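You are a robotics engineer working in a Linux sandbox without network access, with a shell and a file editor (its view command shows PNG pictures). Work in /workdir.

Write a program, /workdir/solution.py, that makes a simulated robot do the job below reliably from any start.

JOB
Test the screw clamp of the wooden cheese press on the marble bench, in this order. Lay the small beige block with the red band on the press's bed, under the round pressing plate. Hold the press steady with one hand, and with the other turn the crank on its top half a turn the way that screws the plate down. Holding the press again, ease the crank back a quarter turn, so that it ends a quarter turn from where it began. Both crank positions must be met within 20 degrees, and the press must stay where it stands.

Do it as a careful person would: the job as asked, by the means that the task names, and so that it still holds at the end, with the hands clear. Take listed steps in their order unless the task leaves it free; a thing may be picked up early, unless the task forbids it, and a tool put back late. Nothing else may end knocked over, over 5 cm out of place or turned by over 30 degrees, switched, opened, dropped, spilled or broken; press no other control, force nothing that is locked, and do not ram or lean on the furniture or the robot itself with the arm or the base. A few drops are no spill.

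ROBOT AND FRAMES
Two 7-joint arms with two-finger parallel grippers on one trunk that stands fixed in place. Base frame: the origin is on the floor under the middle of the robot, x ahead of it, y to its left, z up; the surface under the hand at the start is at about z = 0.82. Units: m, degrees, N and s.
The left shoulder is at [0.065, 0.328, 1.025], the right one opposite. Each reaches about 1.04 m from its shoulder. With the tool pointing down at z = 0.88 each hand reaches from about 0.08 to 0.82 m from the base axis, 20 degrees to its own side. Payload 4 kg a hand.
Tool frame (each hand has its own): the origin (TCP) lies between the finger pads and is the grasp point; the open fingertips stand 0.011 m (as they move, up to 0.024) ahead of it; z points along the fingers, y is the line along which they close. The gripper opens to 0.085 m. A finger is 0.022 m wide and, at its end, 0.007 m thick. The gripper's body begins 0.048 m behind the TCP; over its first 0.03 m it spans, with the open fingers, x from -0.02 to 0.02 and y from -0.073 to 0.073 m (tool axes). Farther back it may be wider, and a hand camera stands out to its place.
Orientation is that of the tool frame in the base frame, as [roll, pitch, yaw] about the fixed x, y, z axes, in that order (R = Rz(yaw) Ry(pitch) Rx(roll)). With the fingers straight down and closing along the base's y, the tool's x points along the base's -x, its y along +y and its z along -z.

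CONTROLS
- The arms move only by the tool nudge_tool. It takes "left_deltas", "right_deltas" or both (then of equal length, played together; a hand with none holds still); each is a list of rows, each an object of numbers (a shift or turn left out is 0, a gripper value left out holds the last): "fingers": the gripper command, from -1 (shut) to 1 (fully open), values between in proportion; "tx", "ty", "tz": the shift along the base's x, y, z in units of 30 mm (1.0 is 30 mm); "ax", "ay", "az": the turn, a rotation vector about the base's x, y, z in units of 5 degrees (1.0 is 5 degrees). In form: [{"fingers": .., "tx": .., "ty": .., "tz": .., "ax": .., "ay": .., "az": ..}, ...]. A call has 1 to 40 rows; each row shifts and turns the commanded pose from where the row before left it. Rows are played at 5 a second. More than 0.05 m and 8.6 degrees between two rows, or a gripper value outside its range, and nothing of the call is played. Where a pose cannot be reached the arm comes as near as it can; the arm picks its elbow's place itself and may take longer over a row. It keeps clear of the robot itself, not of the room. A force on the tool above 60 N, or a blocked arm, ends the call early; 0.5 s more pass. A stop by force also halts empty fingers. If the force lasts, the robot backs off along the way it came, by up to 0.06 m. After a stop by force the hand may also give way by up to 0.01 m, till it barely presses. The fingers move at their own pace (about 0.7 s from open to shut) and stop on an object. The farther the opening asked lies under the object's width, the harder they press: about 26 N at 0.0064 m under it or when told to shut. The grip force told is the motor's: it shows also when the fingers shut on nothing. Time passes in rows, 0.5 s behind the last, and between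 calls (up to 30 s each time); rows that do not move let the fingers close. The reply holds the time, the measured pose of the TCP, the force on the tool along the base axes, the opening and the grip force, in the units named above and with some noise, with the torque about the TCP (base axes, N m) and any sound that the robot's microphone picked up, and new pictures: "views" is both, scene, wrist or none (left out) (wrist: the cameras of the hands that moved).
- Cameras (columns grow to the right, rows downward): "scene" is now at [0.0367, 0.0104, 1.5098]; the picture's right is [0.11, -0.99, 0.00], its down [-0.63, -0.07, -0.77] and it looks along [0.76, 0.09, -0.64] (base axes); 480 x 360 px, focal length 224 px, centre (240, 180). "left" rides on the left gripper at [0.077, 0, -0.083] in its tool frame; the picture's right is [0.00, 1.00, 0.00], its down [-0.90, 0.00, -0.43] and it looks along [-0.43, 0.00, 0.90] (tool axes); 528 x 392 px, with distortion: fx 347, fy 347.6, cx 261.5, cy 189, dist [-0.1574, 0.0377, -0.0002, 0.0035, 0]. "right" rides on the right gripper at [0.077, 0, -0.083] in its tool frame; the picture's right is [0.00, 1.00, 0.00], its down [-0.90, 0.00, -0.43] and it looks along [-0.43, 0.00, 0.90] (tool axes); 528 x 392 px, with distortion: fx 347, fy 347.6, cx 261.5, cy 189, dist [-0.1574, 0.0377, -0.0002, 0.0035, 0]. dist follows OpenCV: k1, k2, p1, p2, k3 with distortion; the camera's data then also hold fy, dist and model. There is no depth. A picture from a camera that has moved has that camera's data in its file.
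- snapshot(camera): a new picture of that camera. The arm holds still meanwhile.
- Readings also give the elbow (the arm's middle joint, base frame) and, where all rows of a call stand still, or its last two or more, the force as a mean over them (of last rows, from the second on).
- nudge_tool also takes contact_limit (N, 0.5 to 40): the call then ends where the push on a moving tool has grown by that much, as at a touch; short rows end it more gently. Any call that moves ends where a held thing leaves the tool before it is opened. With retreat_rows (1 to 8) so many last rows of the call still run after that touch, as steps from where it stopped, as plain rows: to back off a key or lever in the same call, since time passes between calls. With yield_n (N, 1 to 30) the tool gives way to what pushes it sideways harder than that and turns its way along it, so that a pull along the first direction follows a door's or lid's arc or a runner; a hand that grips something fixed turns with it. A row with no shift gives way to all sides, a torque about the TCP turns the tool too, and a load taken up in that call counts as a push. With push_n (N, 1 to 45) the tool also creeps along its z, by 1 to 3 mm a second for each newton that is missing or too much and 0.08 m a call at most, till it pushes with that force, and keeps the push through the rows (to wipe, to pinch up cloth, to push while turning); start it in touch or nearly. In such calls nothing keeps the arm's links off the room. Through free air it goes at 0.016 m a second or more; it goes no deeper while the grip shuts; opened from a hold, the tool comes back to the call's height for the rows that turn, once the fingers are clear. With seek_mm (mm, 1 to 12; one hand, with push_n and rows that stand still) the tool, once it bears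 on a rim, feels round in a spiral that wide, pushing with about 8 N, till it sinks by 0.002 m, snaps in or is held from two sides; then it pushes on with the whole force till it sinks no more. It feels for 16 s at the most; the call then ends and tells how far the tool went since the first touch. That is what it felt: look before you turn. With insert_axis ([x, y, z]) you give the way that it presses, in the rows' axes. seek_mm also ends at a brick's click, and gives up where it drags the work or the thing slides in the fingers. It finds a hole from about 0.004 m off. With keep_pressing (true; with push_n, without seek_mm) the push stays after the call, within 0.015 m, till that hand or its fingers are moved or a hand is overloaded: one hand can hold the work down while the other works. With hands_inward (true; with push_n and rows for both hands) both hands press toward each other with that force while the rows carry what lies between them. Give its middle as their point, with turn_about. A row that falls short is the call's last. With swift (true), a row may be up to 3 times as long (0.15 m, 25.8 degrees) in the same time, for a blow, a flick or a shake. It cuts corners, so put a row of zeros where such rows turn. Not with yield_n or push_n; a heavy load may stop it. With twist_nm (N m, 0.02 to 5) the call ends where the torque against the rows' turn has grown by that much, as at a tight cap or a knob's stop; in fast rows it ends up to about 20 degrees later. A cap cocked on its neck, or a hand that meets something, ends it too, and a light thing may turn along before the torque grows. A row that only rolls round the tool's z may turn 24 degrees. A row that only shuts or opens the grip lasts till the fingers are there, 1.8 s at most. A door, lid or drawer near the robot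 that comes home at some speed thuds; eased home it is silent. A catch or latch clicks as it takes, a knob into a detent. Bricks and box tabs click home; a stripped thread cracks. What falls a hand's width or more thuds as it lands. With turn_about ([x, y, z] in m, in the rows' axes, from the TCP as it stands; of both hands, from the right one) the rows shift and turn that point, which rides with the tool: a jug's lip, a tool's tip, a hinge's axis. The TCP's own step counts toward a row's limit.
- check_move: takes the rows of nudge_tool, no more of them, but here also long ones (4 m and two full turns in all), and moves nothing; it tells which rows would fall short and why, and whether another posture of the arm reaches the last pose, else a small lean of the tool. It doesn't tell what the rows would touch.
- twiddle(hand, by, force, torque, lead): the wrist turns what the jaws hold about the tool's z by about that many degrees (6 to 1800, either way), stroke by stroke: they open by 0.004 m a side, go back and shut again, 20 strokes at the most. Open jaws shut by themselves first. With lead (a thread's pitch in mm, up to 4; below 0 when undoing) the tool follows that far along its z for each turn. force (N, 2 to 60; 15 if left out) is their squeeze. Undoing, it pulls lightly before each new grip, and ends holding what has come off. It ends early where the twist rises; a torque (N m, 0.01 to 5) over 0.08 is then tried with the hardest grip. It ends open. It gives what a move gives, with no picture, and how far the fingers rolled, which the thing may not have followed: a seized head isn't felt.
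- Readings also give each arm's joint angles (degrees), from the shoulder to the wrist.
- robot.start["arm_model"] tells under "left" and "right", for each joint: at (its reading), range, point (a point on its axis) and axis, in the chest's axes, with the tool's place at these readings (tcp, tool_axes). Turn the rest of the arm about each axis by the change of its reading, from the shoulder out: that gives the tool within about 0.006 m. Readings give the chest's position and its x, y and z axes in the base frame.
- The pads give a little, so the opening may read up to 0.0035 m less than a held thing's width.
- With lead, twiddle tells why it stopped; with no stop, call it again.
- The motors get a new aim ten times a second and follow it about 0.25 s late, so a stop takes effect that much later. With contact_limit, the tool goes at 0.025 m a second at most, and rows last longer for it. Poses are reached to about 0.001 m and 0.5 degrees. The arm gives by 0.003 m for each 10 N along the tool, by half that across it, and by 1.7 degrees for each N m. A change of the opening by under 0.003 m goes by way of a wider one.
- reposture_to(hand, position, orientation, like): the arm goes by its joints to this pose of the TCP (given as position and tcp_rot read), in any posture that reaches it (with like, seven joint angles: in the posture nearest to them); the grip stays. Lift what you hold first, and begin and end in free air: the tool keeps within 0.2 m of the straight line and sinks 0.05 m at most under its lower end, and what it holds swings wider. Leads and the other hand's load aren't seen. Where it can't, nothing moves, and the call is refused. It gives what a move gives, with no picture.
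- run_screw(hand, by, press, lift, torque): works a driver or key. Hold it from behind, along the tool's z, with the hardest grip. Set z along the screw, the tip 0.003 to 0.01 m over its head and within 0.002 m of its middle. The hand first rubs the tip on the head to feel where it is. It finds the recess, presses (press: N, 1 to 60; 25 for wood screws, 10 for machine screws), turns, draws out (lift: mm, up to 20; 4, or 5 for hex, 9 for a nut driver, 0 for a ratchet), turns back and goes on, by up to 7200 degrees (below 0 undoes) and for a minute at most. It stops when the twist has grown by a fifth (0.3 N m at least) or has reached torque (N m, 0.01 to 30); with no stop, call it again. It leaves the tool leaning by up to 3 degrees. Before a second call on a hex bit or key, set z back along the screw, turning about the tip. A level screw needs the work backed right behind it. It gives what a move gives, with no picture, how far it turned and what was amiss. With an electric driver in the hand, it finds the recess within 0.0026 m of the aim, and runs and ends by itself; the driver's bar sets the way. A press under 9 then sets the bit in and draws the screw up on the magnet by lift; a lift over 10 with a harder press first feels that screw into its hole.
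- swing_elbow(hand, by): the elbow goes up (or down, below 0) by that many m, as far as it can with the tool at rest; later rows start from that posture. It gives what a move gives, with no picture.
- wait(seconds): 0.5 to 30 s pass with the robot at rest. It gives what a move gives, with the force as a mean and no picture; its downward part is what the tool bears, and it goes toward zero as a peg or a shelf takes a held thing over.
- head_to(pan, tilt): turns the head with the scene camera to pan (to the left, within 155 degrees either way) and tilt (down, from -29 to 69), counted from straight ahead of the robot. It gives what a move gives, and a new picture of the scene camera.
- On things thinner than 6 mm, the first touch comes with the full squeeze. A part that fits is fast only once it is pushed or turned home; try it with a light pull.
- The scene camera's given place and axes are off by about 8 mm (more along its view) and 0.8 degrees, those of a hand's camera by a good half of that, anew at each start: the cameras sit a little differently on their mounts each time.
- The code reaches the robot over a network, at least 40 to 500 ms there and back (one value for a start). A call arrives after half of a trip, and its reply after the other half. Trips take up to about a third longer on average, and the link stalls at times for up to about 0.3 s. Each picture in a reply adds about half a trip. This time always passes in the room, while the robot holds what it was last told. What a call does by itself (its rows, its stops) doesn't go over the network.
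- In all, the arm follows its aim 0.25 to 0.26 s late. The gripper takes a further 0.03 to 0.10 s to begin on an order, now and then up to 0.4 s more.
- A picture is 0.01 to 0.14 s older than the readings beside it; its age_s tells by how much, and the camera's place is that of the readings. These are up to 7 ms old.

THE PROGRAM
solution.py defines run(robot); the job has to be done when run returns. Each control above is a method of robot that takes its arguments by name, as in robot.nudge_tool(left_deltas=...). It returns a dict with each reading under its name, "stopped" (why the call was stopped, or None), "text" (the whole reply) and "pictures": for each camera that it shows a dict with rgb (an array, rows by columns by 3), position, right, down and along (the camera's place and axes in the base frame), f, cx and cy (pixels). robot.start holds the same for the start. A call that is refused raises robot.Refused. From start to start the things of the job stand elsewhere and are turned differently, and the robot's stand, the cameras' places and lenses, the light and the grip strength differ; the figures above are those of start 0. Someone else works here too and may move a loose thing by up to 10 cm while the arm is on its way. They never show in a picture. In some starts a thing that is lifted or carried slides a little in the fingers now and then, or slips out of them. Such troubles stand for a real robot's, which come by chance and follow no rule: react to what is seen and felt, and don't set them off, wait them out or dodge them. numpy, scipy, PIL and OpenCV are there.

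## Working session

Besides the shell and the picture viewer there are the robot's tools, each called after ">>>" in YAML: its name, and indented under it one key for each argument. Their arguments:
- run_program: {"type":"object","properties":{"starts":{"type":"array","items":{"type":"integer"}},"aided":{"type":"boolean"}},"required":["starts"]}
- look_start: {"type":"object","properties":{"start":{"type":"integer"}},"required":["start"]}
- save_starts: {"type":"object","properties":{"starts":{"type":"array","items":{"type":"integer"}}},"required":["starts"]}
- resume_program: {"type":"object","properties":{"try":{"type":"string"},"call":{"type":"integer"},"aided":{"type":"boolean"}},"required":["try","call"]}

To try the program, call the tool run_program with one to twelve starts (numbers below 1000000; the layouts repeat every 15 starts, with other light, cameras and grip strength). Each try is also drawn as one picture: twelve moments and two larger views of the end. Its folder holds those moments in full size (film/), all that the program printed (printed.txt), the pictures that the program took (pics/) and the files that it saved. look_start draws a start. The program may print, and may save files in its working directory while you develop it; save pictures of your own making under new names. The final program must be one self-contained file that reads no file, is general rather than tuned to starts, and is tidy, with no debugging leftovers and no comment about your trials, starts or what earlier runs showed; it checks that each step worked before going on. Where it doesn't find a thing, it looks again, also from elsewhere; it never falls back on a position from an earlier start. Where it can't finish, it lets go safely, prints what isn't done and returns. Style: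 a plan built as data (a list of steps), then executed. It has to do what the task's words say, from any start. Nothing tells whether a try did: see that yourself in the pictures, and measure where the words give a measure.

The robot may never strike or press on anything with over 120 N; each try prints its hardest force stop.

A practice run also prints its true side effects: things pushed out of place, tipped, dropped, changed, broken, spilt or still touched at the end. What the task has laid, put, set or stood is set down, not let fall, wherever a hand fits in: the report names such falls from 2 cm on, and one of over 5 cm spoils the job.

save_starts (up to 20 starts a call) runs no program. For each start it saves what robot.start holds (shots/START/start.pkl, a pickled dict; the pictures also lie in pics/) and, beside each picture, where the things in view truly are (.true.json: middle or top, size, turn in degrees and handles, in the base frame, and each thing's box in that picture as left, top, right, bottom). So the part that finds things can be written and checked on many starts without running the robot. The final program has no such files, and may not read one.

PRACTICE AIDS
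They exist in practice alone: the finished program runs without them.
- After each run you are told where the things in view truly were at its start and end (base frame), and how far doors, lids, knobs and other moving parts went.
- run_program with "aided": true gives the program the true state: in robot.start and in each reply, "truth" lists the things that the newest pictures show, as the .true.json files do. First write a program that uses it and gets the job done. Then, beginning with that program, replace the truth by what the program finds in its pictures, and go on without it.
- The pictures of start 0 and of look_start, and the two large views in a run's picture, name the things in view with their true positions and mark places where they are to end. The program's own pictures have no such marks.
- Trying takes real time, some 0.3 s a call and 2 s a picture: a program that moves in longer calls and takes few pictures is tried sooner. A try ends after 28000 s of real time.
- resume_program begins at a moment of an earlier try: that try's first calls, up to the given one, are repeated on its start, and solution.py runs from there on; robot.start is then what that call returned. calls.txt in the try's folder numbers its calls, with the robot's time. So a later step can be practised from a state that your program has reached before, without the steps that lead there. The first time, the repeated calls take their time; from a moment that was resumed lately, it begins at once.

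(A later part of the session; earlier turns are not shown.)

>>> run_program:
  starts: [12,7,8,0,4,14]
  aided: true

```text
start 12: the program ran to its end; ended at 266 s after 97 calls; force stops 0; side effects: none; picture: runs/011_start12/film.png
truly, at the start (base frame, m): guava paste block middle [0.468, 0.089, 0.83], turned -174.0 degrees; cheese press bed top [0.72, 0.1, 0.935], turned -90.0 degrees; cheese press middle [0.702, 0.1, 0.985], turned -90.0 degrees; cheese press screw middle [0.72, 0.042, 1.185], turned to 0.0 degrees (shut 0.0, open 360.0); hooped curd middle [0.5, 0.35, 0.848], turned 90.0 degrees; cream jug middle [0.529, -0.218, 0.883], turned 150.0 degrees; hooped curd middle [0.5, 0.47, 0.848], turned 90.0 degrees; butter churn crank middle [0.68, -0.515, 1.03], turned to -0.0 degrees (shut 0.0, open 360.0); butter churn middle [0.687, -0.45, 0.95], turned -90.0 degrees; churn dasher middle [0.68, -0.45, 0.889], turned to -0.0 degrees (shut 0.0, open 360.0); cheese press spindle middle [0.72, 0.1, 1.086], slid to 0.0 (shut 0.0, open 0.048); whey cup middle [0.585, 0.084, 0.858], turned -90.0 degrees; sprung follower of the cheese press middle [0.72, 0.1, 1.028], slid to -0.0 (shut 0.0, open 0.02)
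truly, at the end (base frame, m): guava paste block middle [0.72, 0.102, 0.945], turned -160.0 degrees; cheese press bed top [0.719, 0.101, 0.935], turned -91.0 degrees; cheese press middle [0.702, 0.101, 0.985], turned -91.0 degrees; cheese press screw middle [0.661, 0.103, 1.185], turned to 91.2 degrees (shut 0.0, open 360.0); butter churn crank middle [0.68, -0.515, 1.03], turned to -0.0 degrees (shut 0.0, open 360.0); hooped curd middle [0.5, 0.35, 0.848], turned 90.0 degrees; hooped curd middle [0.5, 0.47, 0.848], turned 90.0 degrees; cream jug middle [0.529, -0.218, 0.883], turned 150.0 degrees; butter churn middle [0.687, -0.45, 0.95], turned -90.0 degrees; first meat safe door middle [0.659, -0.275, 1.549], turned to 0.0 degrees (shut 0.0, open 100.0)
truly, parts that move: cheese press screw turns from 0 (shut) to 360 (open) degrees: 0 at the start, 0 to 179.4 on the way, 91.2 at the end; butter churn crank turns from 0 (shut) to 360 (open) degrees: -0 at the start, -0 to -0 on the way, -0 at the end; churn dasher turns from 0 (shut) to 360 (open) degrees: -0 at the start, -0 to -0 on the way, -0 at the end; cheese press spindle slides from 0 (shut) to 48 (open) mm: 0 at the start, 0 to 6 on the way, 3 at the end; sprung follower of the cheese press slides from 0 (shut) to 20 (open) mm: -0 at the start, -0 to -0 on the way, -0 at the end; first meat safe door turns from 0 (shut) to 100 (open) degrees: 0 at the start, 0 to 0 on the way, 0 at the end; dishcloth drawer slides from 0 (shut) to 331 (open) mm: 0 at the start, 0 to 0 on the way, 0 at the end; lantern crank turns from 0 (shut) to 360 (open) degrees: -0 at the start, -0 to -0 on the way, -0 at the end
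Seen: the block lies 1 mm from the middle of the bed.
Seen: the crank stands 179 degrees from where it began.
Seen: the plate has sunk by 7 mm.
Seen: the crank stands 92 degrees from where it began.

start 7: the program ran to its end; ended at 232 s after 83 calls; force stops 0; side effects: none; picture: runs/011_start7/film.png
truly, at the start (base frame, m): guava paste block middle [0.708, -0.078, 0.83], turned -155.0 degrees; cheese press bed top [0.92, 0.1, 0.935], turned -90.0 degrees; cheese press middle [0.902, 0.1, 0.985], turned -90.0 degrees; cheese press screw middle [0.92, 0.042, 1.185], turned to 0.0 degrees (shut 0.0, open 360.0); hooped curd middle [0.7, 0.35, 0.848], turned 90.0 degrees
truly, at the end (base frame, m): guava paste block middle [0.921, 0.1, 0.945], turned -160.0 degrees; cheese press bed top [0.92, 0.1, 0.935], turned -90.0 degrees; cheese press middle [0.902, 0.1, 0.985], turned -90.0 degrees; cheese press screw middle [0.862, 0.103, 1.185], turned to 92.8 degrees (shut 0.0, open 360.0)
truly, parts that move: cheese press screw turns from 0 (shut) to 360 (open) degrees: 0 at the start, 0 to 180.9 on the way, 92.8 at the end; sprung follower of the cheese press slides from 0 (shut) to 20 (open) mm: -0 at the start, -0 to -0 on the way, -0 at the end; cheese press spindle slides from 0 (shut) to 48 (open) mm: 0 at the start, 0 to 6 on the way, 3.1 at the end; churn dasher turns from 0 (shut) to 360 (open) degrees: -0 at the start, -0 to -0 on the way, -0 at the end; mould drawer slides from 0 (shut) to 331 (open) mm: 0 at the start, 0 to 0 on the way, 0 at the end; dishcloth drawer slides from 0 (shut) to 331 (open) mm: 0 at the start, 0 to 0 on the way, 0 at the end; lantern crank turns from 0 (shut) to 360 (open) degrees: -0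 at the start, -0 to -0 on the way, -0 at the end; butter churn crank turns from 0 (shut) to 360 (open) degrees: -0 at the start, -0 to -0 on the way, -0 at the end
Seen: the block lies 1 mm from the middle of the bed.
Seen: the crank stands 180 degrees from where it began.
Seen: the plate has sunk by 7 mm.
Seen: the crank stands 93 degrees from where it began.

start 8: the program ran to its end; ended at 346 s after 123 calls; force stops 0; side effects: none; picture: runs/011_start8/film.png
truly, at the start (base frame, m): guava paste block middle [0.544, -0.022, 0.83], turned -102.0 degrees; cheese press bed top [0.77, 0.05, 0.935], turned -90.0 degrees; cheese press middle [0.752, 0.05, 0.985], turned -90.0 degrees; cheese press screw middle [0.77, -0.008, 1.185], turned to 0.0 degrees (shut 0.0, open 360.0); hooped curd middle [0.55, 0.3, 0.848], turned 90.0 degrees; cream jug middle [0.579, -0.268, 0.883], turned 150.0 degrees; hooped curd middle [0.55, 0.42, 0.848], turned 90.0 degrees; butter churn crank middle [0.73, -0.565, 1.03], turned to -0.0 degrees (shut 0.0, open 360.0)
truly, at the end (base frame, m): guava paste block middle [0.761, 0.039, 0.945], turned -105.0 degrees; cheese press bed top [0.758, 0.042, 0.935], turned -85.0 degrees; cheese press middle [0.741, 0.04, 0.985], turned -85.0 degrees; cheese press screw middle [0.7, 0.038, 1.185], turned to 90.8 degrees (shut 0.0, open 360.0); hooped curd middle [0.55, 0.42, 0.848], turned 90.0 degrees; hooped curd middle [0.55, 0.3, 0.848], turned 90.0 degrees; cream jug middle [0.579, -0.268, 0.883], turned 150.0 degrees; butter churn crank middle [0.73, -0.565, 1.03], turned to -0.0 degrees (shut 0.0, open 360.0)
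truly, parts that move: cheese press screw turns from 0 (shut) to 360 (open) degrees: 0 at the start, 0 to 177.8 on the way, 90.8 at the end; butter churn crank turns from 0 (shut) to 360 (open) degrees: -0 at the start, -0 to -0 on the way, -0 at the end; sprung follower of the cheese press slides from 0 (shut) to 20 (open) mm: -0 at the start, -0 to -0 on the way, -0 at the end; cheese press spindle slides from 0 (shut) to 48 (open) mm: 0 at the start, 0 to 5.9 on the way, 3 at the end; dishcloth drawer slides from 0 (shut) to 331 (open) mm: 0 at the start, 0 to 0 on the way, 0 at the end; lantern crank turns from 0 (shut) to 360 (open) degrees: -0 at the start, -0 to -0 on the way, -0 at the end; churn dasher turns from 0 (shut) to 360 (open) degrees: -0 at the start, -0 to -0 on the way, -0 at the end; first meat safe door turns from 0 (shut) to 100 (open) degrees: 0 at the start, 0 to 0 on the way, 0 at the end
The block slipped out of the fingers.
The block slipped out of the fingers.
Seen: the block lies 3 mm from the middle of the bed.
Seen: the crank stands 178 degrees from where it began.
Seen: the plate has sunk by 7 mm.
Seen: the crank stands 91 degrees from where it began.
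Stopped: the press has shifted by 15 mm. Not done: see that the press stayed in its place.

start 0: the program ran to its end; ended at 245 s after 86 calls; force stops 0; side effects: none; picture: runs/011_start0/film.png
truly, at the start (base frame, m): guava paste block middle [0.44, 0.095, 0.83], turned -31.0 degrees; cheese press bed top [0.67, 0.15, 0.935], turned -90.0 degrees; cheese press middle [0.652, 0.15, 0.985], turned -90.0 degrees; cheese press screw middle [0.67, 0.092, 1.185], turned to 0.0 degrees (shut 0.0, open 360.0); hooped curd middle [0.45, 0.4, 0.848], turned 90.0 degrees; butter churn crank middle [0.63, -0.465, 1.03], turned to -0.0 degrees (shut 0.0, open 360.0); cream jug middle [0.479, -0.168, 0.883], turned 150.0 degrees; butter churn middle [0.637, -0.4, 0.95], turned -90.0 degrees; hooped curd middle [0.45, 0.52, 0.848], turned 90.0 degrees; cheese press spindle middle [0.67, 0.15, 1.086], slid to 0.0 (shut 0.0, open 0.048); churn dasher middle [0.63, -0.4, 0.889], turned to -0.0 degrees (shut 0.0, open 360.0); sprung follower of the cheese press middle [0.67, 0.15, 1.028], slid to -0.0 (shut 0.0, open 0.02); whey cup middle [0.535, 0.134, 0.858], turned -90.0 degrees
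truly, at the end (base frame, m): guava paste block middle [0.671, 0.149, 0.945], turned -72.0 degrees; cheese press bed top [0.669, 0.15, 0.935], turned -90.0 degrees; cheese press middle [0.651, 0.15, 0.985], turned -90.0 degrees; cheese press screw middle [0.611, 0.15, 1.185], turned to 89.3 degrees (shut 0.0, open 360.0); butter churn crank middle [0.63, -0.465, 1.03], turned to -0.0 degrees (shut 0.0, open 360.0); hooped curd middle [0.45, 0.4, 0.848], turned 90.0 degrees; cheese press spindle middle [0.669, 0.15, 1.083], slid to 0.003 (shut 0.0, open 0.048); butter churn middle [0.637, -0.4, 0.95], turned -90.0 degrees; hooped curd middle [0.45, 0.52, 0.848], turned 90.0 degrees; churn dasher middle [0.63, -0.4, 0.889], turned to -0.0 degrees (shut 0.0, open 360.0); cream jug middle [0.479, -0.168, 0.883], turned 150.0 degrees; sprung follower of the cheese press middle [0.669, 0.15, 1.025], slid to -0.0 (shut 0.0, open 0.02); first meat safe door middle [0.609, -0.225, 1.549], turned to 0.0 degrees (shut 0.0, open 100.0); second meat safe door middle [0.609, -0.575, 1.549], turned to 0.0 degrees (shut 0.0, open 100.0)
truly, parts that move: cheese press screw turns from 0 (shut) to 360 (open) degrees: 0 at the start, 0 to 176.7 on the way, 89.3 at the end; butter churn crank turns from 0 (shut) to 360 (open) degrees: -0 at the start, -0 to -0 on the way, -0 at the end; cheese press spindle slides from 0 (shut) to 48 (open) mm: 0 at the start, 0 to 5.9 on the way, 3 at the end; churn dasher turns from 0 (shut) to 360 (open) degrees: -0 at the start, -0 to -0 on the way, -0 at the end; sprung follower of the cheese press slides from 0 (shut) to 20 (open) mm: -0 at the start, -0 to -0 on the way, -0 at the end; first meat safe door turns from 0 (shut) to 100 (open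) degrees: 0 at the start, 0 to 0 on the way, 0 at the end; second meat safe door turns from 0 (shut) to 100 (open) degrees: 0 at the start, 0 to 0 on the way, 0 at the end; dishcloth drawer slides from 0 (shut) to 331 (open) mm: 0 at the start, 0 to 0 on the way, 0 at the end
Seen: the block lies 2 mm from the middle of the bed.
Seen: the crank stands 177 degrees from where it began.
Seen: the plate has sunk by 6 mm.
Seen: the crank stands 90 degrees from where it began.

start 4: the program ran to its end; ended at 263 s after 83 calls; force stops 0; side effects: none; picture: runs/011_start4/film.png
truly, at the start (base frame, m): guava paste block middle [0.42, 0.126, 0.83], turned 73.0 degrees; cheese press bed top [0.67, 0.05, 0.935], turned -90.0 degrees; cheese press middle [0.652, 0.05, 0.985], turned -90.0 degrees; cheese press screw middle [0.67, -0.008, 1.185], turned to 0.0 degrees (shut 0.0, open 360.0); cream jug middle [0.479, -0.268, 0.883], turned 150.0 degrees; hooped curd middle [0.45, 0.3, 0.848], turned 90.0 degrees; hooped curd middle [0.45, 0.42, 0.848], turned 90.0 degrees; butter churn middle [0.637, -0.5, 0.95], turned -90.0 degrees; churn dasher middle [0.63, -0.5, 0.889], turned to -0.0 degrees (shut 0.0, open 360.0); cheese press spindle middle [0.67, 0.05, 1.086], slid to 0.0 (shut 0.0, open 0.048); sprung follower of the cheese press middle [0.67, 0.05, 1.028], slid to -0.0 (shut 0.0, open 0.02); whey cup middle [0.535, 0.034, 0.858], turned -90.0 degrees
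truly, at the end (base frame, m): guava paste block middle [0.674, 0.047, 0.945], turned 20.0 degrees; cheese press bed top [0.67, 0.049, 0.935], turned -90.0 degrees; cheese press middle [0.652, 0.049, 0.985], turned -90.0 degrees; cheese press screw middle [0.612, 0.05, 1.185], turned to 90.4 degrees (shut 0.0, open 360.0); butter churn crank middle [0.63, -0.565, 1.03], turned to -0.0 degrees (shut 0.0, open 360.0); cream jug middle [0.479, -0.268, 0.883], turned 150.0 degrees; hooped curd middle [0.45, 0.42, 0.848], turned 90.0 degrees; hooped curd middle [0.45, 0.3, 0.848], turned 90.0 degrees; first meat safe door middle [0.609, -0.325, 1.549], turned to 0.0 degrees (shut 0.0, open 100.0); butter churn middle [0.637, -0.5, 0.95], turned -90.0 degrees; churn dasher middle [0.63, -0.5, 0.889], turned to -0.0 degrees (shut 0.0, open 360.0)
truly, parts that move: cheese press screw turns from 0 (shut) to 360 (open) degrees: 0 at the start, 0 to 177.2 on the way, 90.4 at the end; churn dasher turns from 0 (shut) to 360 (open) degrees: -0 at the start, -0 to -0 on the way, -0 at the end; cheese press spindle slides from 0 (shut) to 48 (open) mm: 0 at the start, 0 to 5.9 on the way, 3 at the end; sprung follower of the cheese press slides from 0 (shut) to 20 (open) mm: -0 at the start, -0 to -0 on the way, -0 at the end; butter churn crank turns from 0 (shut) to 360 (open) degrees: -0 at the start, -0 to -0 on the way, -0 at the end; first meat safe door turns from 0 (shut) to 100 (open) degrees: 0 at the start, 0 to 0 on the way, 0 at the end; dishcloth drawer slides from 0 (shut) to 331 (open) mm: 0 at the start, 0 to 0 on the way, 0 at the end; lantern crank turns from 0 (shut) to 360 (open) degrees: -0 at the start, -0 to -0 on the way, -0 at the end
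Seen: the block lies 3 mm from the middle of the bed.
Seen: the crank stands 178 degrees from where it began.
Seen: the plate has sunk by 6 mm.
Seen: the crank stands 91 degrees from where it began.

start 14: the program ran to its end; ended at 279 s after 86 calls; force stops 0; side effects: none; picture: runs/011_start14/film.png
truly, at the start (base frame, m): guava paste block middle [0.445, 0.011, 0.83], turned -71.0 degrees; cheese press bed top [0.67, 0.1, 0.935], turned -90.0 degrees; cheese press middle [0.652, 0.1, 0.985], turned -90.0 degrees; cheese press screw middle [0.67, 0.042, 1.185], turned to 0.0 degrees (shut 0.0, open 360.0); hooped curd middle [0.45, 0.35, 0.848], turned 90.0 degrees; cream jug middle [0.479, -0.218, 0.883], turned 150.0 degrees; hooped curd middle [0.45, 0.47, 0.848], turned 90.0 degrees; butter churn crank middle [0.63, -0.515, 1.03], turned to -0.0 degrees (shut 0.0, open 360.0); butter churn middle [0.637, -0.45, 0.95], turned -90.0 degrees; churn dasher middle [0.63, -0.45, 0.889], turned to -0.0 degrees (shut 0.0, open 360.0); cheese press spindle middle [0.67, 0.1, 1.086], slid to 0.0 (shut 0.0, open 0.048); sprung follower of the cheese press middle [0.67, 0.1, 1.028], slid to -0.0 (shut 0.0, open 0.02); whey cup middle [0.535, 0.084, 0.858], turned -90.0 degrees
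truly, at the end (base frame, m): guava paste block middle [0.67, 0.102, 0.945], turned -70.0 degrees; cheese press bed top [0.669, 0.101, 0.935], turned -90.0 degrees; cheese press middle [0.652, 0.101, 0.985], turned -90.0 degrees; cheese press screw middle [0.611, 0.104, 1.185], turned to 93.0 degrees (shut 0.0, open 360.0); butter churn crank middle [0.63, -0.515, 1.03], turned to -0.0 degrees (shut 0.0, open 360.0); hooped curd middle [0.45, 0.35, 0.848], turned 90.0 degrees; hooped curd middle [0.45, 0.47, 0.848], turned 90.0 degrees; cream jug middle [0.479, -0.218, 0.883], turned 150.0 degrees; butter churn middle [0.637, -0.45, 0.95], turned -90.0 degrees; first meat safe door middle [0.609, -0.275, 1.549], turned to 0.0 degrees (shut 0.0, open 100.0); churn dasher middle [0.63, -0.45, 0.889], turned to -0.0 degrees (shut 0.0, open 360.0); cheese press spindle middle [0.669, 0.101, 1.083], slid to 0.0031 (shut 0.0, open 0.048); sprung follower of the cheese press middle [0.669, 0.101, 1.025], slid to -0.0 (shut 0.0, open 0.02)
truly, parts that move: cheese press screw turns from 0 (shut) to 360 (open) degrees: 0 at the start, 0 to 178.1 on the way, 93 at the end; butter churn crank turns from 0 (shut) to 360 (open) degrees: -0 at the start, -0 to -0 on the way, -0 at the end; churn dasher turns from 0 (shut) to 360 (open) degrees: -0 at the start, -0 to -0 on the way, -0 at the end; cheese press spindle slides from 0 (shut) to 48 (open) mm: 0 at the start, 0 to 5.9 on the way, 3.1 at the end; sprung follower of the cheese press slides from 0 (shut) to 20 (open) mm: -0 at the start, -0 to -0 on the way, -0 at the end; first meat safe door turns from 0 (shut) to 100 (open) degrees: 0 at the start, 0 to 0 on the way, 0 at the end; dishcloth drawer slides from 0 (shut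) to 331 (open) mm: 0 at the start, 0 to 0 on the way, 0 at the end; mould drawer slides from 0 (shut) to 331 (open) mm: 0 at the start, 0 to 0 on the way, 0 at the end
Seen: the block lies 1 mm from the middle of the bed.
Seen: the crank stands 178 degrees from where it began.
Seen: the plate has sunk by 6 mm.
Seen: the crank stands 93 degrees from where it began.
```

```bash
cd /workdir && grep -n "hold\|Done\|measure_press\|STOP" runs/011_start8/log.txt | cut -c1-220 | tail -40; echo; sed -n '/Done: draw the hands back/,$p' runs/011_start8/log.txt | cut -c1-200
```

```text
6:  < measure_press view Press(0.7755,0.0603,h3.1,c-1.8,d-0.0009) 180 => [True,True] (0.7s) Press(0.7711,0.0463,h-0.1,c0.9,d-0.0003)
12:  < measure_press view Press(0.7711,0.0463,h-0.1,c0.9,d-0.0003) 180 => [True,True] (1.2s) Press(0.7729,0.0539,h-0.1,c-0.8,d-0.0007)
14:Done: find the press.
48:  #20 nudge_tool left n=10 t=61 p=[ 0.54  -0.022  0.988] F=[0.3 0.2 0.4] w=0.0384/0 q=[  5  42 -68 100  83  61 -90] STOPPED stopped in row 9 (left hand): the held thing left the tool; the commanded pose is now the mea
87:  #40 nudge_tool left n=22 t=108 p=[ 0.709 -0.005  0.965] F=[ 0.  -1.2  1.3] w=0.0478/33 q=[ -1  56 -67  77  84  55 -59] STOPPED stopped in row 15 (left hand): the force on the tool changed by as much as was asked; th
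96:  < measure_press view Press(0.7729,0.0539,h-0.1,c-0.8,d-0.0007) 0 => [True,False] (0.6s) Press(0.7712,0.0487,h-0.3,c-0.8,d-0.0002)
127:  < measure_press view Press(0.7712,0.0487,h-0.3,c-0.8,d-0.0002) 0 => [True,False] (0.6s) Press(0.7711,0.0488,h-0.3,c-0.8,d0.0001)
150:  #68 nudge_tool left n=13 t=164 p=[0.765 0.051 0.959] F=[-0.4  0.3 -0.2] w=0.0480/33 q=[ -10   57  -58   94  131   39 -100] STOPPED stopped in row 8 (left hand): the force on the tool changed by as much as was asked
159:  < measure_press view Press(0.7711,0.0488,h-0.3,c-0.8,d0.0001) 0 => [True,False] (0.4s) Press(0.7707,0.0488,h-0.3,c-0.8,d-0.0001)
163:Done: lay the block under the plate.
165:Done: draw the hands back.
170:< measure_press view Press(0.7707,0.0488,h-0.3,c-0.8,d-0.0001) 0 => [True,False] (0.4s) Press(0.7716,0.0517,h-0.0,c-0.8,d-0.0003)
174:Done: hold the press.
180:  < measure_press view Press(0.7716,0.0517,h-0.0,c-0.8,d-0.0003) => [True,True] (1.1s) Press(0.7708,0.0488,h-0.4,c0.2,d-0.0011)
196:  < measure_press view Press(0.7708,0.0488,h-0.4,c181.6,d-0.0011) => [True,True] (1.0s) Press(0.7679,0.0504,h-0.9,c177.8,d0.0030)
199:Done: turn the crank half a turn down.
205:Done: let go of the press.
207:< measure_press view Press(0.7679,0.0504,h-0.9,c177.8,d0.0030) 0 => [True,False] (0.4s) Press(0.7705,0.0530,h-0.7,c177.8,d0.0056)
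209:Done: see that the plate sank.
214:< measure_press view Press(0.7705,0.0530,h-0.7,c177.8,d0.0056) 0 => [True,False] (0.5s) Press(0.7707,0.0532,h-0.7,c177.8,d0.0056)
218:Done: hold the press again.
224:  < measure_press view Press(0.7707,0.0532,h-0.7,c177.8,d0.0056) => [True,True] (1.1s) Press(0.7679,0.0503,h-0.9,c177.8,d0.0041)
240:  < measure_press view Press(0.7679,0.0503,h-0.9,c88.6,d0.0041) => [True,True] (0.6s) Press(0.7583,0.0402,h4.5,c100.8,d0.0026)
256:  < measure_press view Press(0.7583,0.0402,h4.5,c91.6,d0.0026) => [True,True] (0.9s) Press(0.7586,0.0400,h4.7,c91.2,d0.0023)
259:Done: ease the crank back a quarter turn.
265:Done: let go of the press again.
268:Done: take the hands clear.

Done: draw the hands back.
> enter right [Pose([ 0.625 -0.15   1.055],az30,dip15),Pose([ 0.768 -0.069  1.011],az30,dip15)]
  #74 reposture_to right n=0 t=185 p=[ 0.625 -0.151  1.054] F=[-0.5 -0.5 -0.3] w=0.0849/0 q=[  50   34   62  132 -138   70  137] T [0.773, 0.047, 0.945] -109
< enter  => True (0.5s) 
#75 snapshot {'camera': 'right'} T [0.773, 0.047, 0.945] -109
< measure_press view Press(0.7707,0.0488,h-0.3,c-0.8,d-0.0001) 0 => [True,False] (0.4s) Press(0.7716,0.0517,h-0.0,c-0.8,d-0.0003)
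#76 nudge_tool right n=1 t=187 p=[ 0.625 -0.151  1.055] F=[ 0.   0.1 -0.6] w=0.0654/0 q=[  50   34   62  131 -138   70  137] T [0.773, 0.047, 0.945] -109
#77 nudge_tool right n=8 t=195 p=[ 0.769 -0.066  1.012] F=[-0.8  0.2  1.1] w=0.0654/0 q=[  47   51   53  104 -147   57  124] T [0.773, 0.047, 0.945] -109
#78 nudge_tool right n=6 t=198 p=[ 0.769 -0.067  1.012] F=[ 1.8 -2.7  0.1] w=0.0197/35 q=[  47   51   54  104 -147   57  124] T [0.773, 0.047, 0.945] -109
Done: hold the press.
> face_crank 180
  > enter left [Pose([ 0.611 -0.01   1.252],az-10,dip15),Pose([ 0.773 -0.038  1.208],az-10,dip15),Pose([ 0.765 -0.038  1.208],az-10,dip15)..40]
    #79 reposture_to left n=0 t=205 p=[ 0.611 -0.01   1.252] F=[ 0.   0.5 -0.3] w=0.0707/0 q=[ -86  -23 -112   96   62   12  -87] T [0.773, 0.047, 0.945] -109
  < enter  => True (2.4s) 
  #80 snapshot {'camera': 'left'} T [0.773, 0.047, 0.945] -109
  < measure_press view Press(0.7716,0.0517,h-0.0,c-0.8,d-0.0003) => [True,True] (1.1s) Press(0.7708,0.0488,h-0.4,c0.2,d-0.0011)
< face_crank  => 25 (3.5s) 
#81 nudge_tool left n=1 t=208 p=[ 0.611 -0.01   1.252] F=[-0.5 -0.2 -0.7] w=0.0656/0 q=[ -86  -23 -112   96   62   12  -87] T [0.773, 0.047, 0.945] -109
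#82 nudge_tool left n=8 t=216 p=[ 0.771 -0.04   1.208] F=[ 0.5 -0.1  0.2] w=0.0656/0 q=[-125  -36 -142   74   49    7  -73] T [0.773, 0.047, 0.945] -109
#83 nudge_tool left n=6 t=218 p=[ 0.771 -0.04   1.208] F=[-0.6 -0.5  0.1] w=0.0281/15 q=[-125  -36 -142   74   49    8  -73] T [0.773, 0.047, 0.945] -109
#84 nudge_tool left n=38 t=231 p=[0.774 0.136 1.207] F=[-5.8  0.3 -1.9] w=0.0276/14 q=[-150  -37 -123   82   70  -67  -82] T [0.772, 0.049, 0.945] -110
> let_go left
  #85 nudge_tool left n=2 t=233 p=[0.772 0.136 1.207] F=[0.4 0.  0.6] w=0.0649/0 q=[-150  -37 -123   83   70  -67  -82] T [0.772, 0.049, 0.945] -110
  #86 nudge_tool left n=3 t=236 p=[0.74  0.169 1.221] F=[ 0.5  0.1 -0.1] w=0.0649/0 q=[-151  -32 -121   87   73  -71  -81] T [0.772, 0.049, 0.945] -110
  #87 nudge_tool left n=6 t=239 p=[0.667 0.232 1.248] F=[-0.4  0.5 -0.9] w=0.0649/0 q=[-152  -23 -116   95   81  -77  -78] T [0.772, 0.049, 0.945] -110
< let_go  => None (0.0s) 
> face_crank 180
  > enter left [Pose([0.649 0.245 1.252],az-40,dip15),Pose([0.774 0.139 1.208],az-40,dip15),Pose([0.772 0.139 1.208],az-40,dip15)..4]
    #88 nudge_tool left n=2 t=241 p=[0.648 0.244 1.251] F=[-0.3 -0.4 -0.7] w=0.0649/0 q=[-151  -20 -114   98   83  -77  -77] T [0.772, 0.049, 0.945] -110
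  < enter  => True (1.3s) 
  #89 snapshot {'camera': 'left'} T [0.772, 0.049, 0.945] -110
  < measure_press view Press(0.7708,0.0488,h-0.4,c181.6,d-0.0011) => [True,True] (1.0s) Press(0.7679,0.0504,h-0.9,c177.8,d0.0030)
< face_crank  => 25 (2.3s) 
Seen: the crank stands 178 degrees from where it began.
Done: turn the crank half a turn down.
> let_go right
  #90 nudge_tool right n=2 t=245 p=[ 0.769 -0.065  1.012] F=[0.5 0.3 0.5] w=0.0652/0 q=[  47   51   53  103 -147   57  124] T [0.772, 0.049, 0.945] -110
  #91 nudge_tool right n=3 t=248 p=[ 0.726 -0.089  1.023] F=[ 0.  -0.4  0.2] w=0.0652/0 q=[  49   46   56  112 -145   61  128] T [0.772, 0.049, 0.945] -110
  #92 nudge_tool right n=5 t=250 p=[ 0.642 -0.136  1.051] F=[-1.  -0.2 -0.3] w=0.0652/0 q=[  51   36   61  128 -139   68  134] T [0.772, 0.049, 0.945] -110
< let_go  => None (0.0s) 
Done: let go of the press.
#93 snapshot {'camera': 'right'} T [0.772, 0.049, 0.945] -110
< measure_press view Press(0.7679,0.0504,h-0.9,c177.8,d0.0030) 0 => [True,False] (0.4s) Press(0.7705,0.0530,h-0.7,c177.8,d0.0056)
Seen: the plate has sunk by 7 mm.
Done: see that the plate sank.
> enter right [Pose([ 0.623 -0.145  1.055],az29,dip15),Pose([ 0.766 -0.065  1.011],az29,dip15)]
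  #94 nudge_tool right n=2 t=252 p=[ 0.623 -0.145  1.055] F=[ 0.1 -0.3 -0.6] w=0.0652/0 q=[  52   34   62  132 -139   69  137] T [0.772, 0.049, 0.945] -110
< enter  => True (0.6s) 
#95 snapshot {'camera': 'right'} T [0.772, 0.049, 0.945] -110
< measure_press view Press(0.7705,0.0530,h-0.7,c177.8,d0.0056) 0 => [True,False] (0.5s) Press(0.7707,0.0532,h-0.7,c177.8,d0.0056)
#96 nudge_tool right n=1 t=255 p=[ 0.623 -0.145  1.055] F=[0.1 0.  0.3] w=0.0652/0 q=[  52   34   62  132 -139   69  136] T [0.772, 0.049, 0.945] -110
#97 nudge_tool right n=8 t=262 p=[ 0.768 -0.067  1.011] F=[0.9 0.1 0.1] w=0.0652/0 q=[  48   51   54  104 -147   57  124] T [0.772, 0.049, 0.945] -110
#98 nudge_tool right n=6 t=265 p=[ 0.767 -0.066  1.011] F=[-1.9  1.9 -0.3] w=0.0193/34 q=[  48   51   54  104 -148   56  124] T [0.772, 0.049, 0.945] -110
Done: hold the press again.
> face_crank 90
  > enter left [Pose([0.644 0.25  1.252],az-41,dip15),Pose([0.768 0.143 1.208],az-41,dip15),Pose([0.761 0.143 1.208],az-41,dip15)..21]
    #99 reposture_to left n=0 t=271 p=[0.644 0.251 1.252] F=[0.5 0.1 0.1] w=0.0649/0 q=[-66  23 -66  97 115 -35 -84] T [0.772, 0.049, 0.945] -110
  < enter  => True (1.3s) 
  #100 snapshot {'camera': 'left'} T [0.772, 0.049, 0.945] -110
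  < measure_press view Press(0.7707,0.0532,h-0.7,c177.8,d0.0056) => [True,True] (1.1s) Press(0.7679,0.0503,h-0.9,c177.8,d0.0041)
< face_crank  => 25 (2.4s) 
#101 nudge_tool left n=1 t=274 p=[0.644 0.25  1.252] F=[-0.4 -0.3  0.1] w=0.0649/0 q=[-66  23 -66  97 115 -35 -84] T [0.772, 0.049, 0.945] -110
#102 nudge_tool left n=8 t=282 p=[0.766 0.14  1.207] F=[0.2 0.  0.1] w=0.0649/0 q=[-31  36 -52  84 120 -17 -87] T [0.772, 0.049, 0.945] -110
#103 nudge_tool left n=6 t=284 p=[0.766 0.141 1.207] F=[0.  3.1 0.3] w=0.0281/15 q=[-31  36 -52  84 120 -17 -87] T [0.772, 0.049, 0.945] -110
#104 nudge_tool left n=19 t=291 p=[0.675 0.049 1.208] F=[-6.7  6.1 -0.7] w=0.0281/15 q=[-28  39 -84 103 123  40 -94] T [0.761, 0.039, 0.945] -105
> let_go left
  #105 nudge_tool left n=2 t=294 p=[0.673 0.049 1.208] F=[-0.4 -0.7  0.4] w=0.0656/0 q=[-28  39 -84 103 124  40 -94] T [0.761, 0.039, 0.945] -105
  #106 nudge_tool left n=3 t=297 p=[0.634 0.069 1.221] F=[-0.7  0.5 -0.2] w=0.0656/0 q=[-36  34 -91 109 121  38 -96] T [0.761, 0.039, 0.945] -105
  #107 nudge_tool left n=6 t=299 p=[0.546 0.112 1.246] F=[ 0.1  0.3 -0.4] w=0.0656/0 q=[ -62   30 -115  118  111   36  -93] T [0.761, 0.039, 0.945] -105
< let_go  => None (0.0s) 
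> face_crank 90
  > enter left [Pose([0.53  0.12  1.252],az-26,dip15),Pose([0.678 0.049 1.208],az-26,dip15),Pose([0.678 0.052 1.208],az-26,dip15)..4]
    #108 nudge_tool left n=2 t=301 p=[0.53  0.119 1.252] F=[ 0.2 -1.6  0.2] w=0.0656/0 q=[ -67   30 -121  119  106   37  -89] T [0.761, 0.039, 0.945] -105
  < enter  => True (0.9s) 
  #109 snapshot {'camera': 'left'} T [0.761, 0.039, 0.945] -105
  < measure_press view Press(0.7679,0.0503,h-0.9,c88.6,d0.0041) => [True,True] (0.6s) Press(0.7583,0.0402,h4.5,c100.8,d0.0026)
< face_crank  => 25 (1.5s) 
#110 nudge_tool left n=1 t=303 p=[0.53  0.12  1.252] F=[-0.2  0.3  0.1] w=0.0656/0 q=[ -67   31 -121  119  106   37  -88] T [0.761, 0.039, 0.945] -105
#111 nudge_tool left n=8 t=311 p=[0.668 0.051 1.209] F=[-0.5 -0.8  0.2] w=0.0656/0 q=[-26  36 -82 103 121  40 -96] T [0.761, 0.039, 0.945] -105
#112 nudge_tool left n=6 t=313 p=[0.668 0.051 1.209] F=[-0.2 -0.2 -0.2] w=0.0278/14 q=[-26  35 -82 103 121  40 -96] T [0.761, 0.039, 0.945] -105
#113 nudge_tool left n=4 t=316 p=[0.669 0.036 1.209] F=[-1.2  5.4  1.6] w=0.0278/14 q=[-20  35 -79 102 120  46 -98] T [0.761, 0.039, 0.945] -105
> let_go left
  #114 nudge_tool left n=2 t=318 p=[0.669 0.035 1.209] F=[-0.2  0.2  0.2] w=0.0655/0 q=[-20  35 -79 102 120  46 -98] T [0.761, 0.039, 0.945] -105
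  #115 nudge_tool left n=3 t=321 p=[0.623 0.048 1.22 ] F=[-0.2  0.7  0.4] w=0.0655/0 q=[ -27   29  -85  108  117   45 -101] T [0.761, 0.039, 0.945] -105
  #116 nudge_tool left n=5 t=323 p=[0.532 0.083 1.245] F=[ 0.4  0.3 -0.1] w=0.0655/0 q=[ -54   23 -113  118  108   45  -99] T [0.761, 0.039, 0.945] -105
< let_go  => None (0.0s) 
> face_crank 90
  > enter left [Pose([0.515 0.094 1.252],az-21,dip15),Pose([0.668 0.036 1.208],az-21,dip15),Pose([0.669 0.033 1.208],az-21,dip15)..4]
    #117 nudge_tool left n=2 t=325 p=[0.516 0.093 1.253] F=[-0.6  0.2  0.2] w=0.0655/0 q=[ -59   25 -121  119  104   48  -96] T [0.761, 0.039, 0.945] -105
  < enter  => True (1.3s) 
  #118 snapshot {'camera': 'left'} T [0.761, 0.039, 0.945] -105
  < measure_press view Press(0.7583,0.0402,h4.5,c91.6,d0.0026) => [True,True] (0.9s) Press(0.7586,0.0400,h4.7,c91.2,d0.0023)
< face_crank  => 25 (2.2s) 
Seen: the crank stands 91 degrees from where it began.
Done: ease the crank back a quarter turn.
> let_go right
  #119 nudge_tool right n=2 t=329 p=[ 0.769 -0.074  1.011] F=[-0.2  0.8 -0.6] w=0.0655/0 q=[  48   51   54  104 -148   56  124] T [0.761, 0.039, 0.945] -105
  #120 nudge_tool right n=3 t=332 p=[ 0.726 -0.09   1.022] F=[ 0.2  0.  -0.7] w=0.0655/0 q=[  50   47   56  113 -146   61  127] T [0.761, 0.039, 0.945] -105
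  #121 nudge_tool right n=6 t=334 p=[ 0.641 -0.136  1.049] F=[ 0.7 -0.5 -0.8] w=0.0655/0 q=[  52   36   62  129 -140   68  134] T [0.761, 0.039, 0.945] -105
< let_go  => None (0.0s) 
Done: let go of the press again.
#122 reposture_to right n=0 t=340 p=[ 0.381 -0.38   1.22 ] F=[-0.2  0.8 -0.4] w=0.0655/0 q=[ 46 -22 100 122 -62  85 123] T [0.761, 0.039, 0.945] -105
#123 reposture_to left n=0 t=346 p=[0.38 0.38 1.22] F=[0.  0.4 0.2] w=0.0655/0 q=[-131   49 -106  124  135  -48  -80] T [0.761, 0.039, 0.945] -105
Done: take the hands clear.
Stopped: the press has shifted by 15 mm. Not done: see that the press stayed in its place.
```

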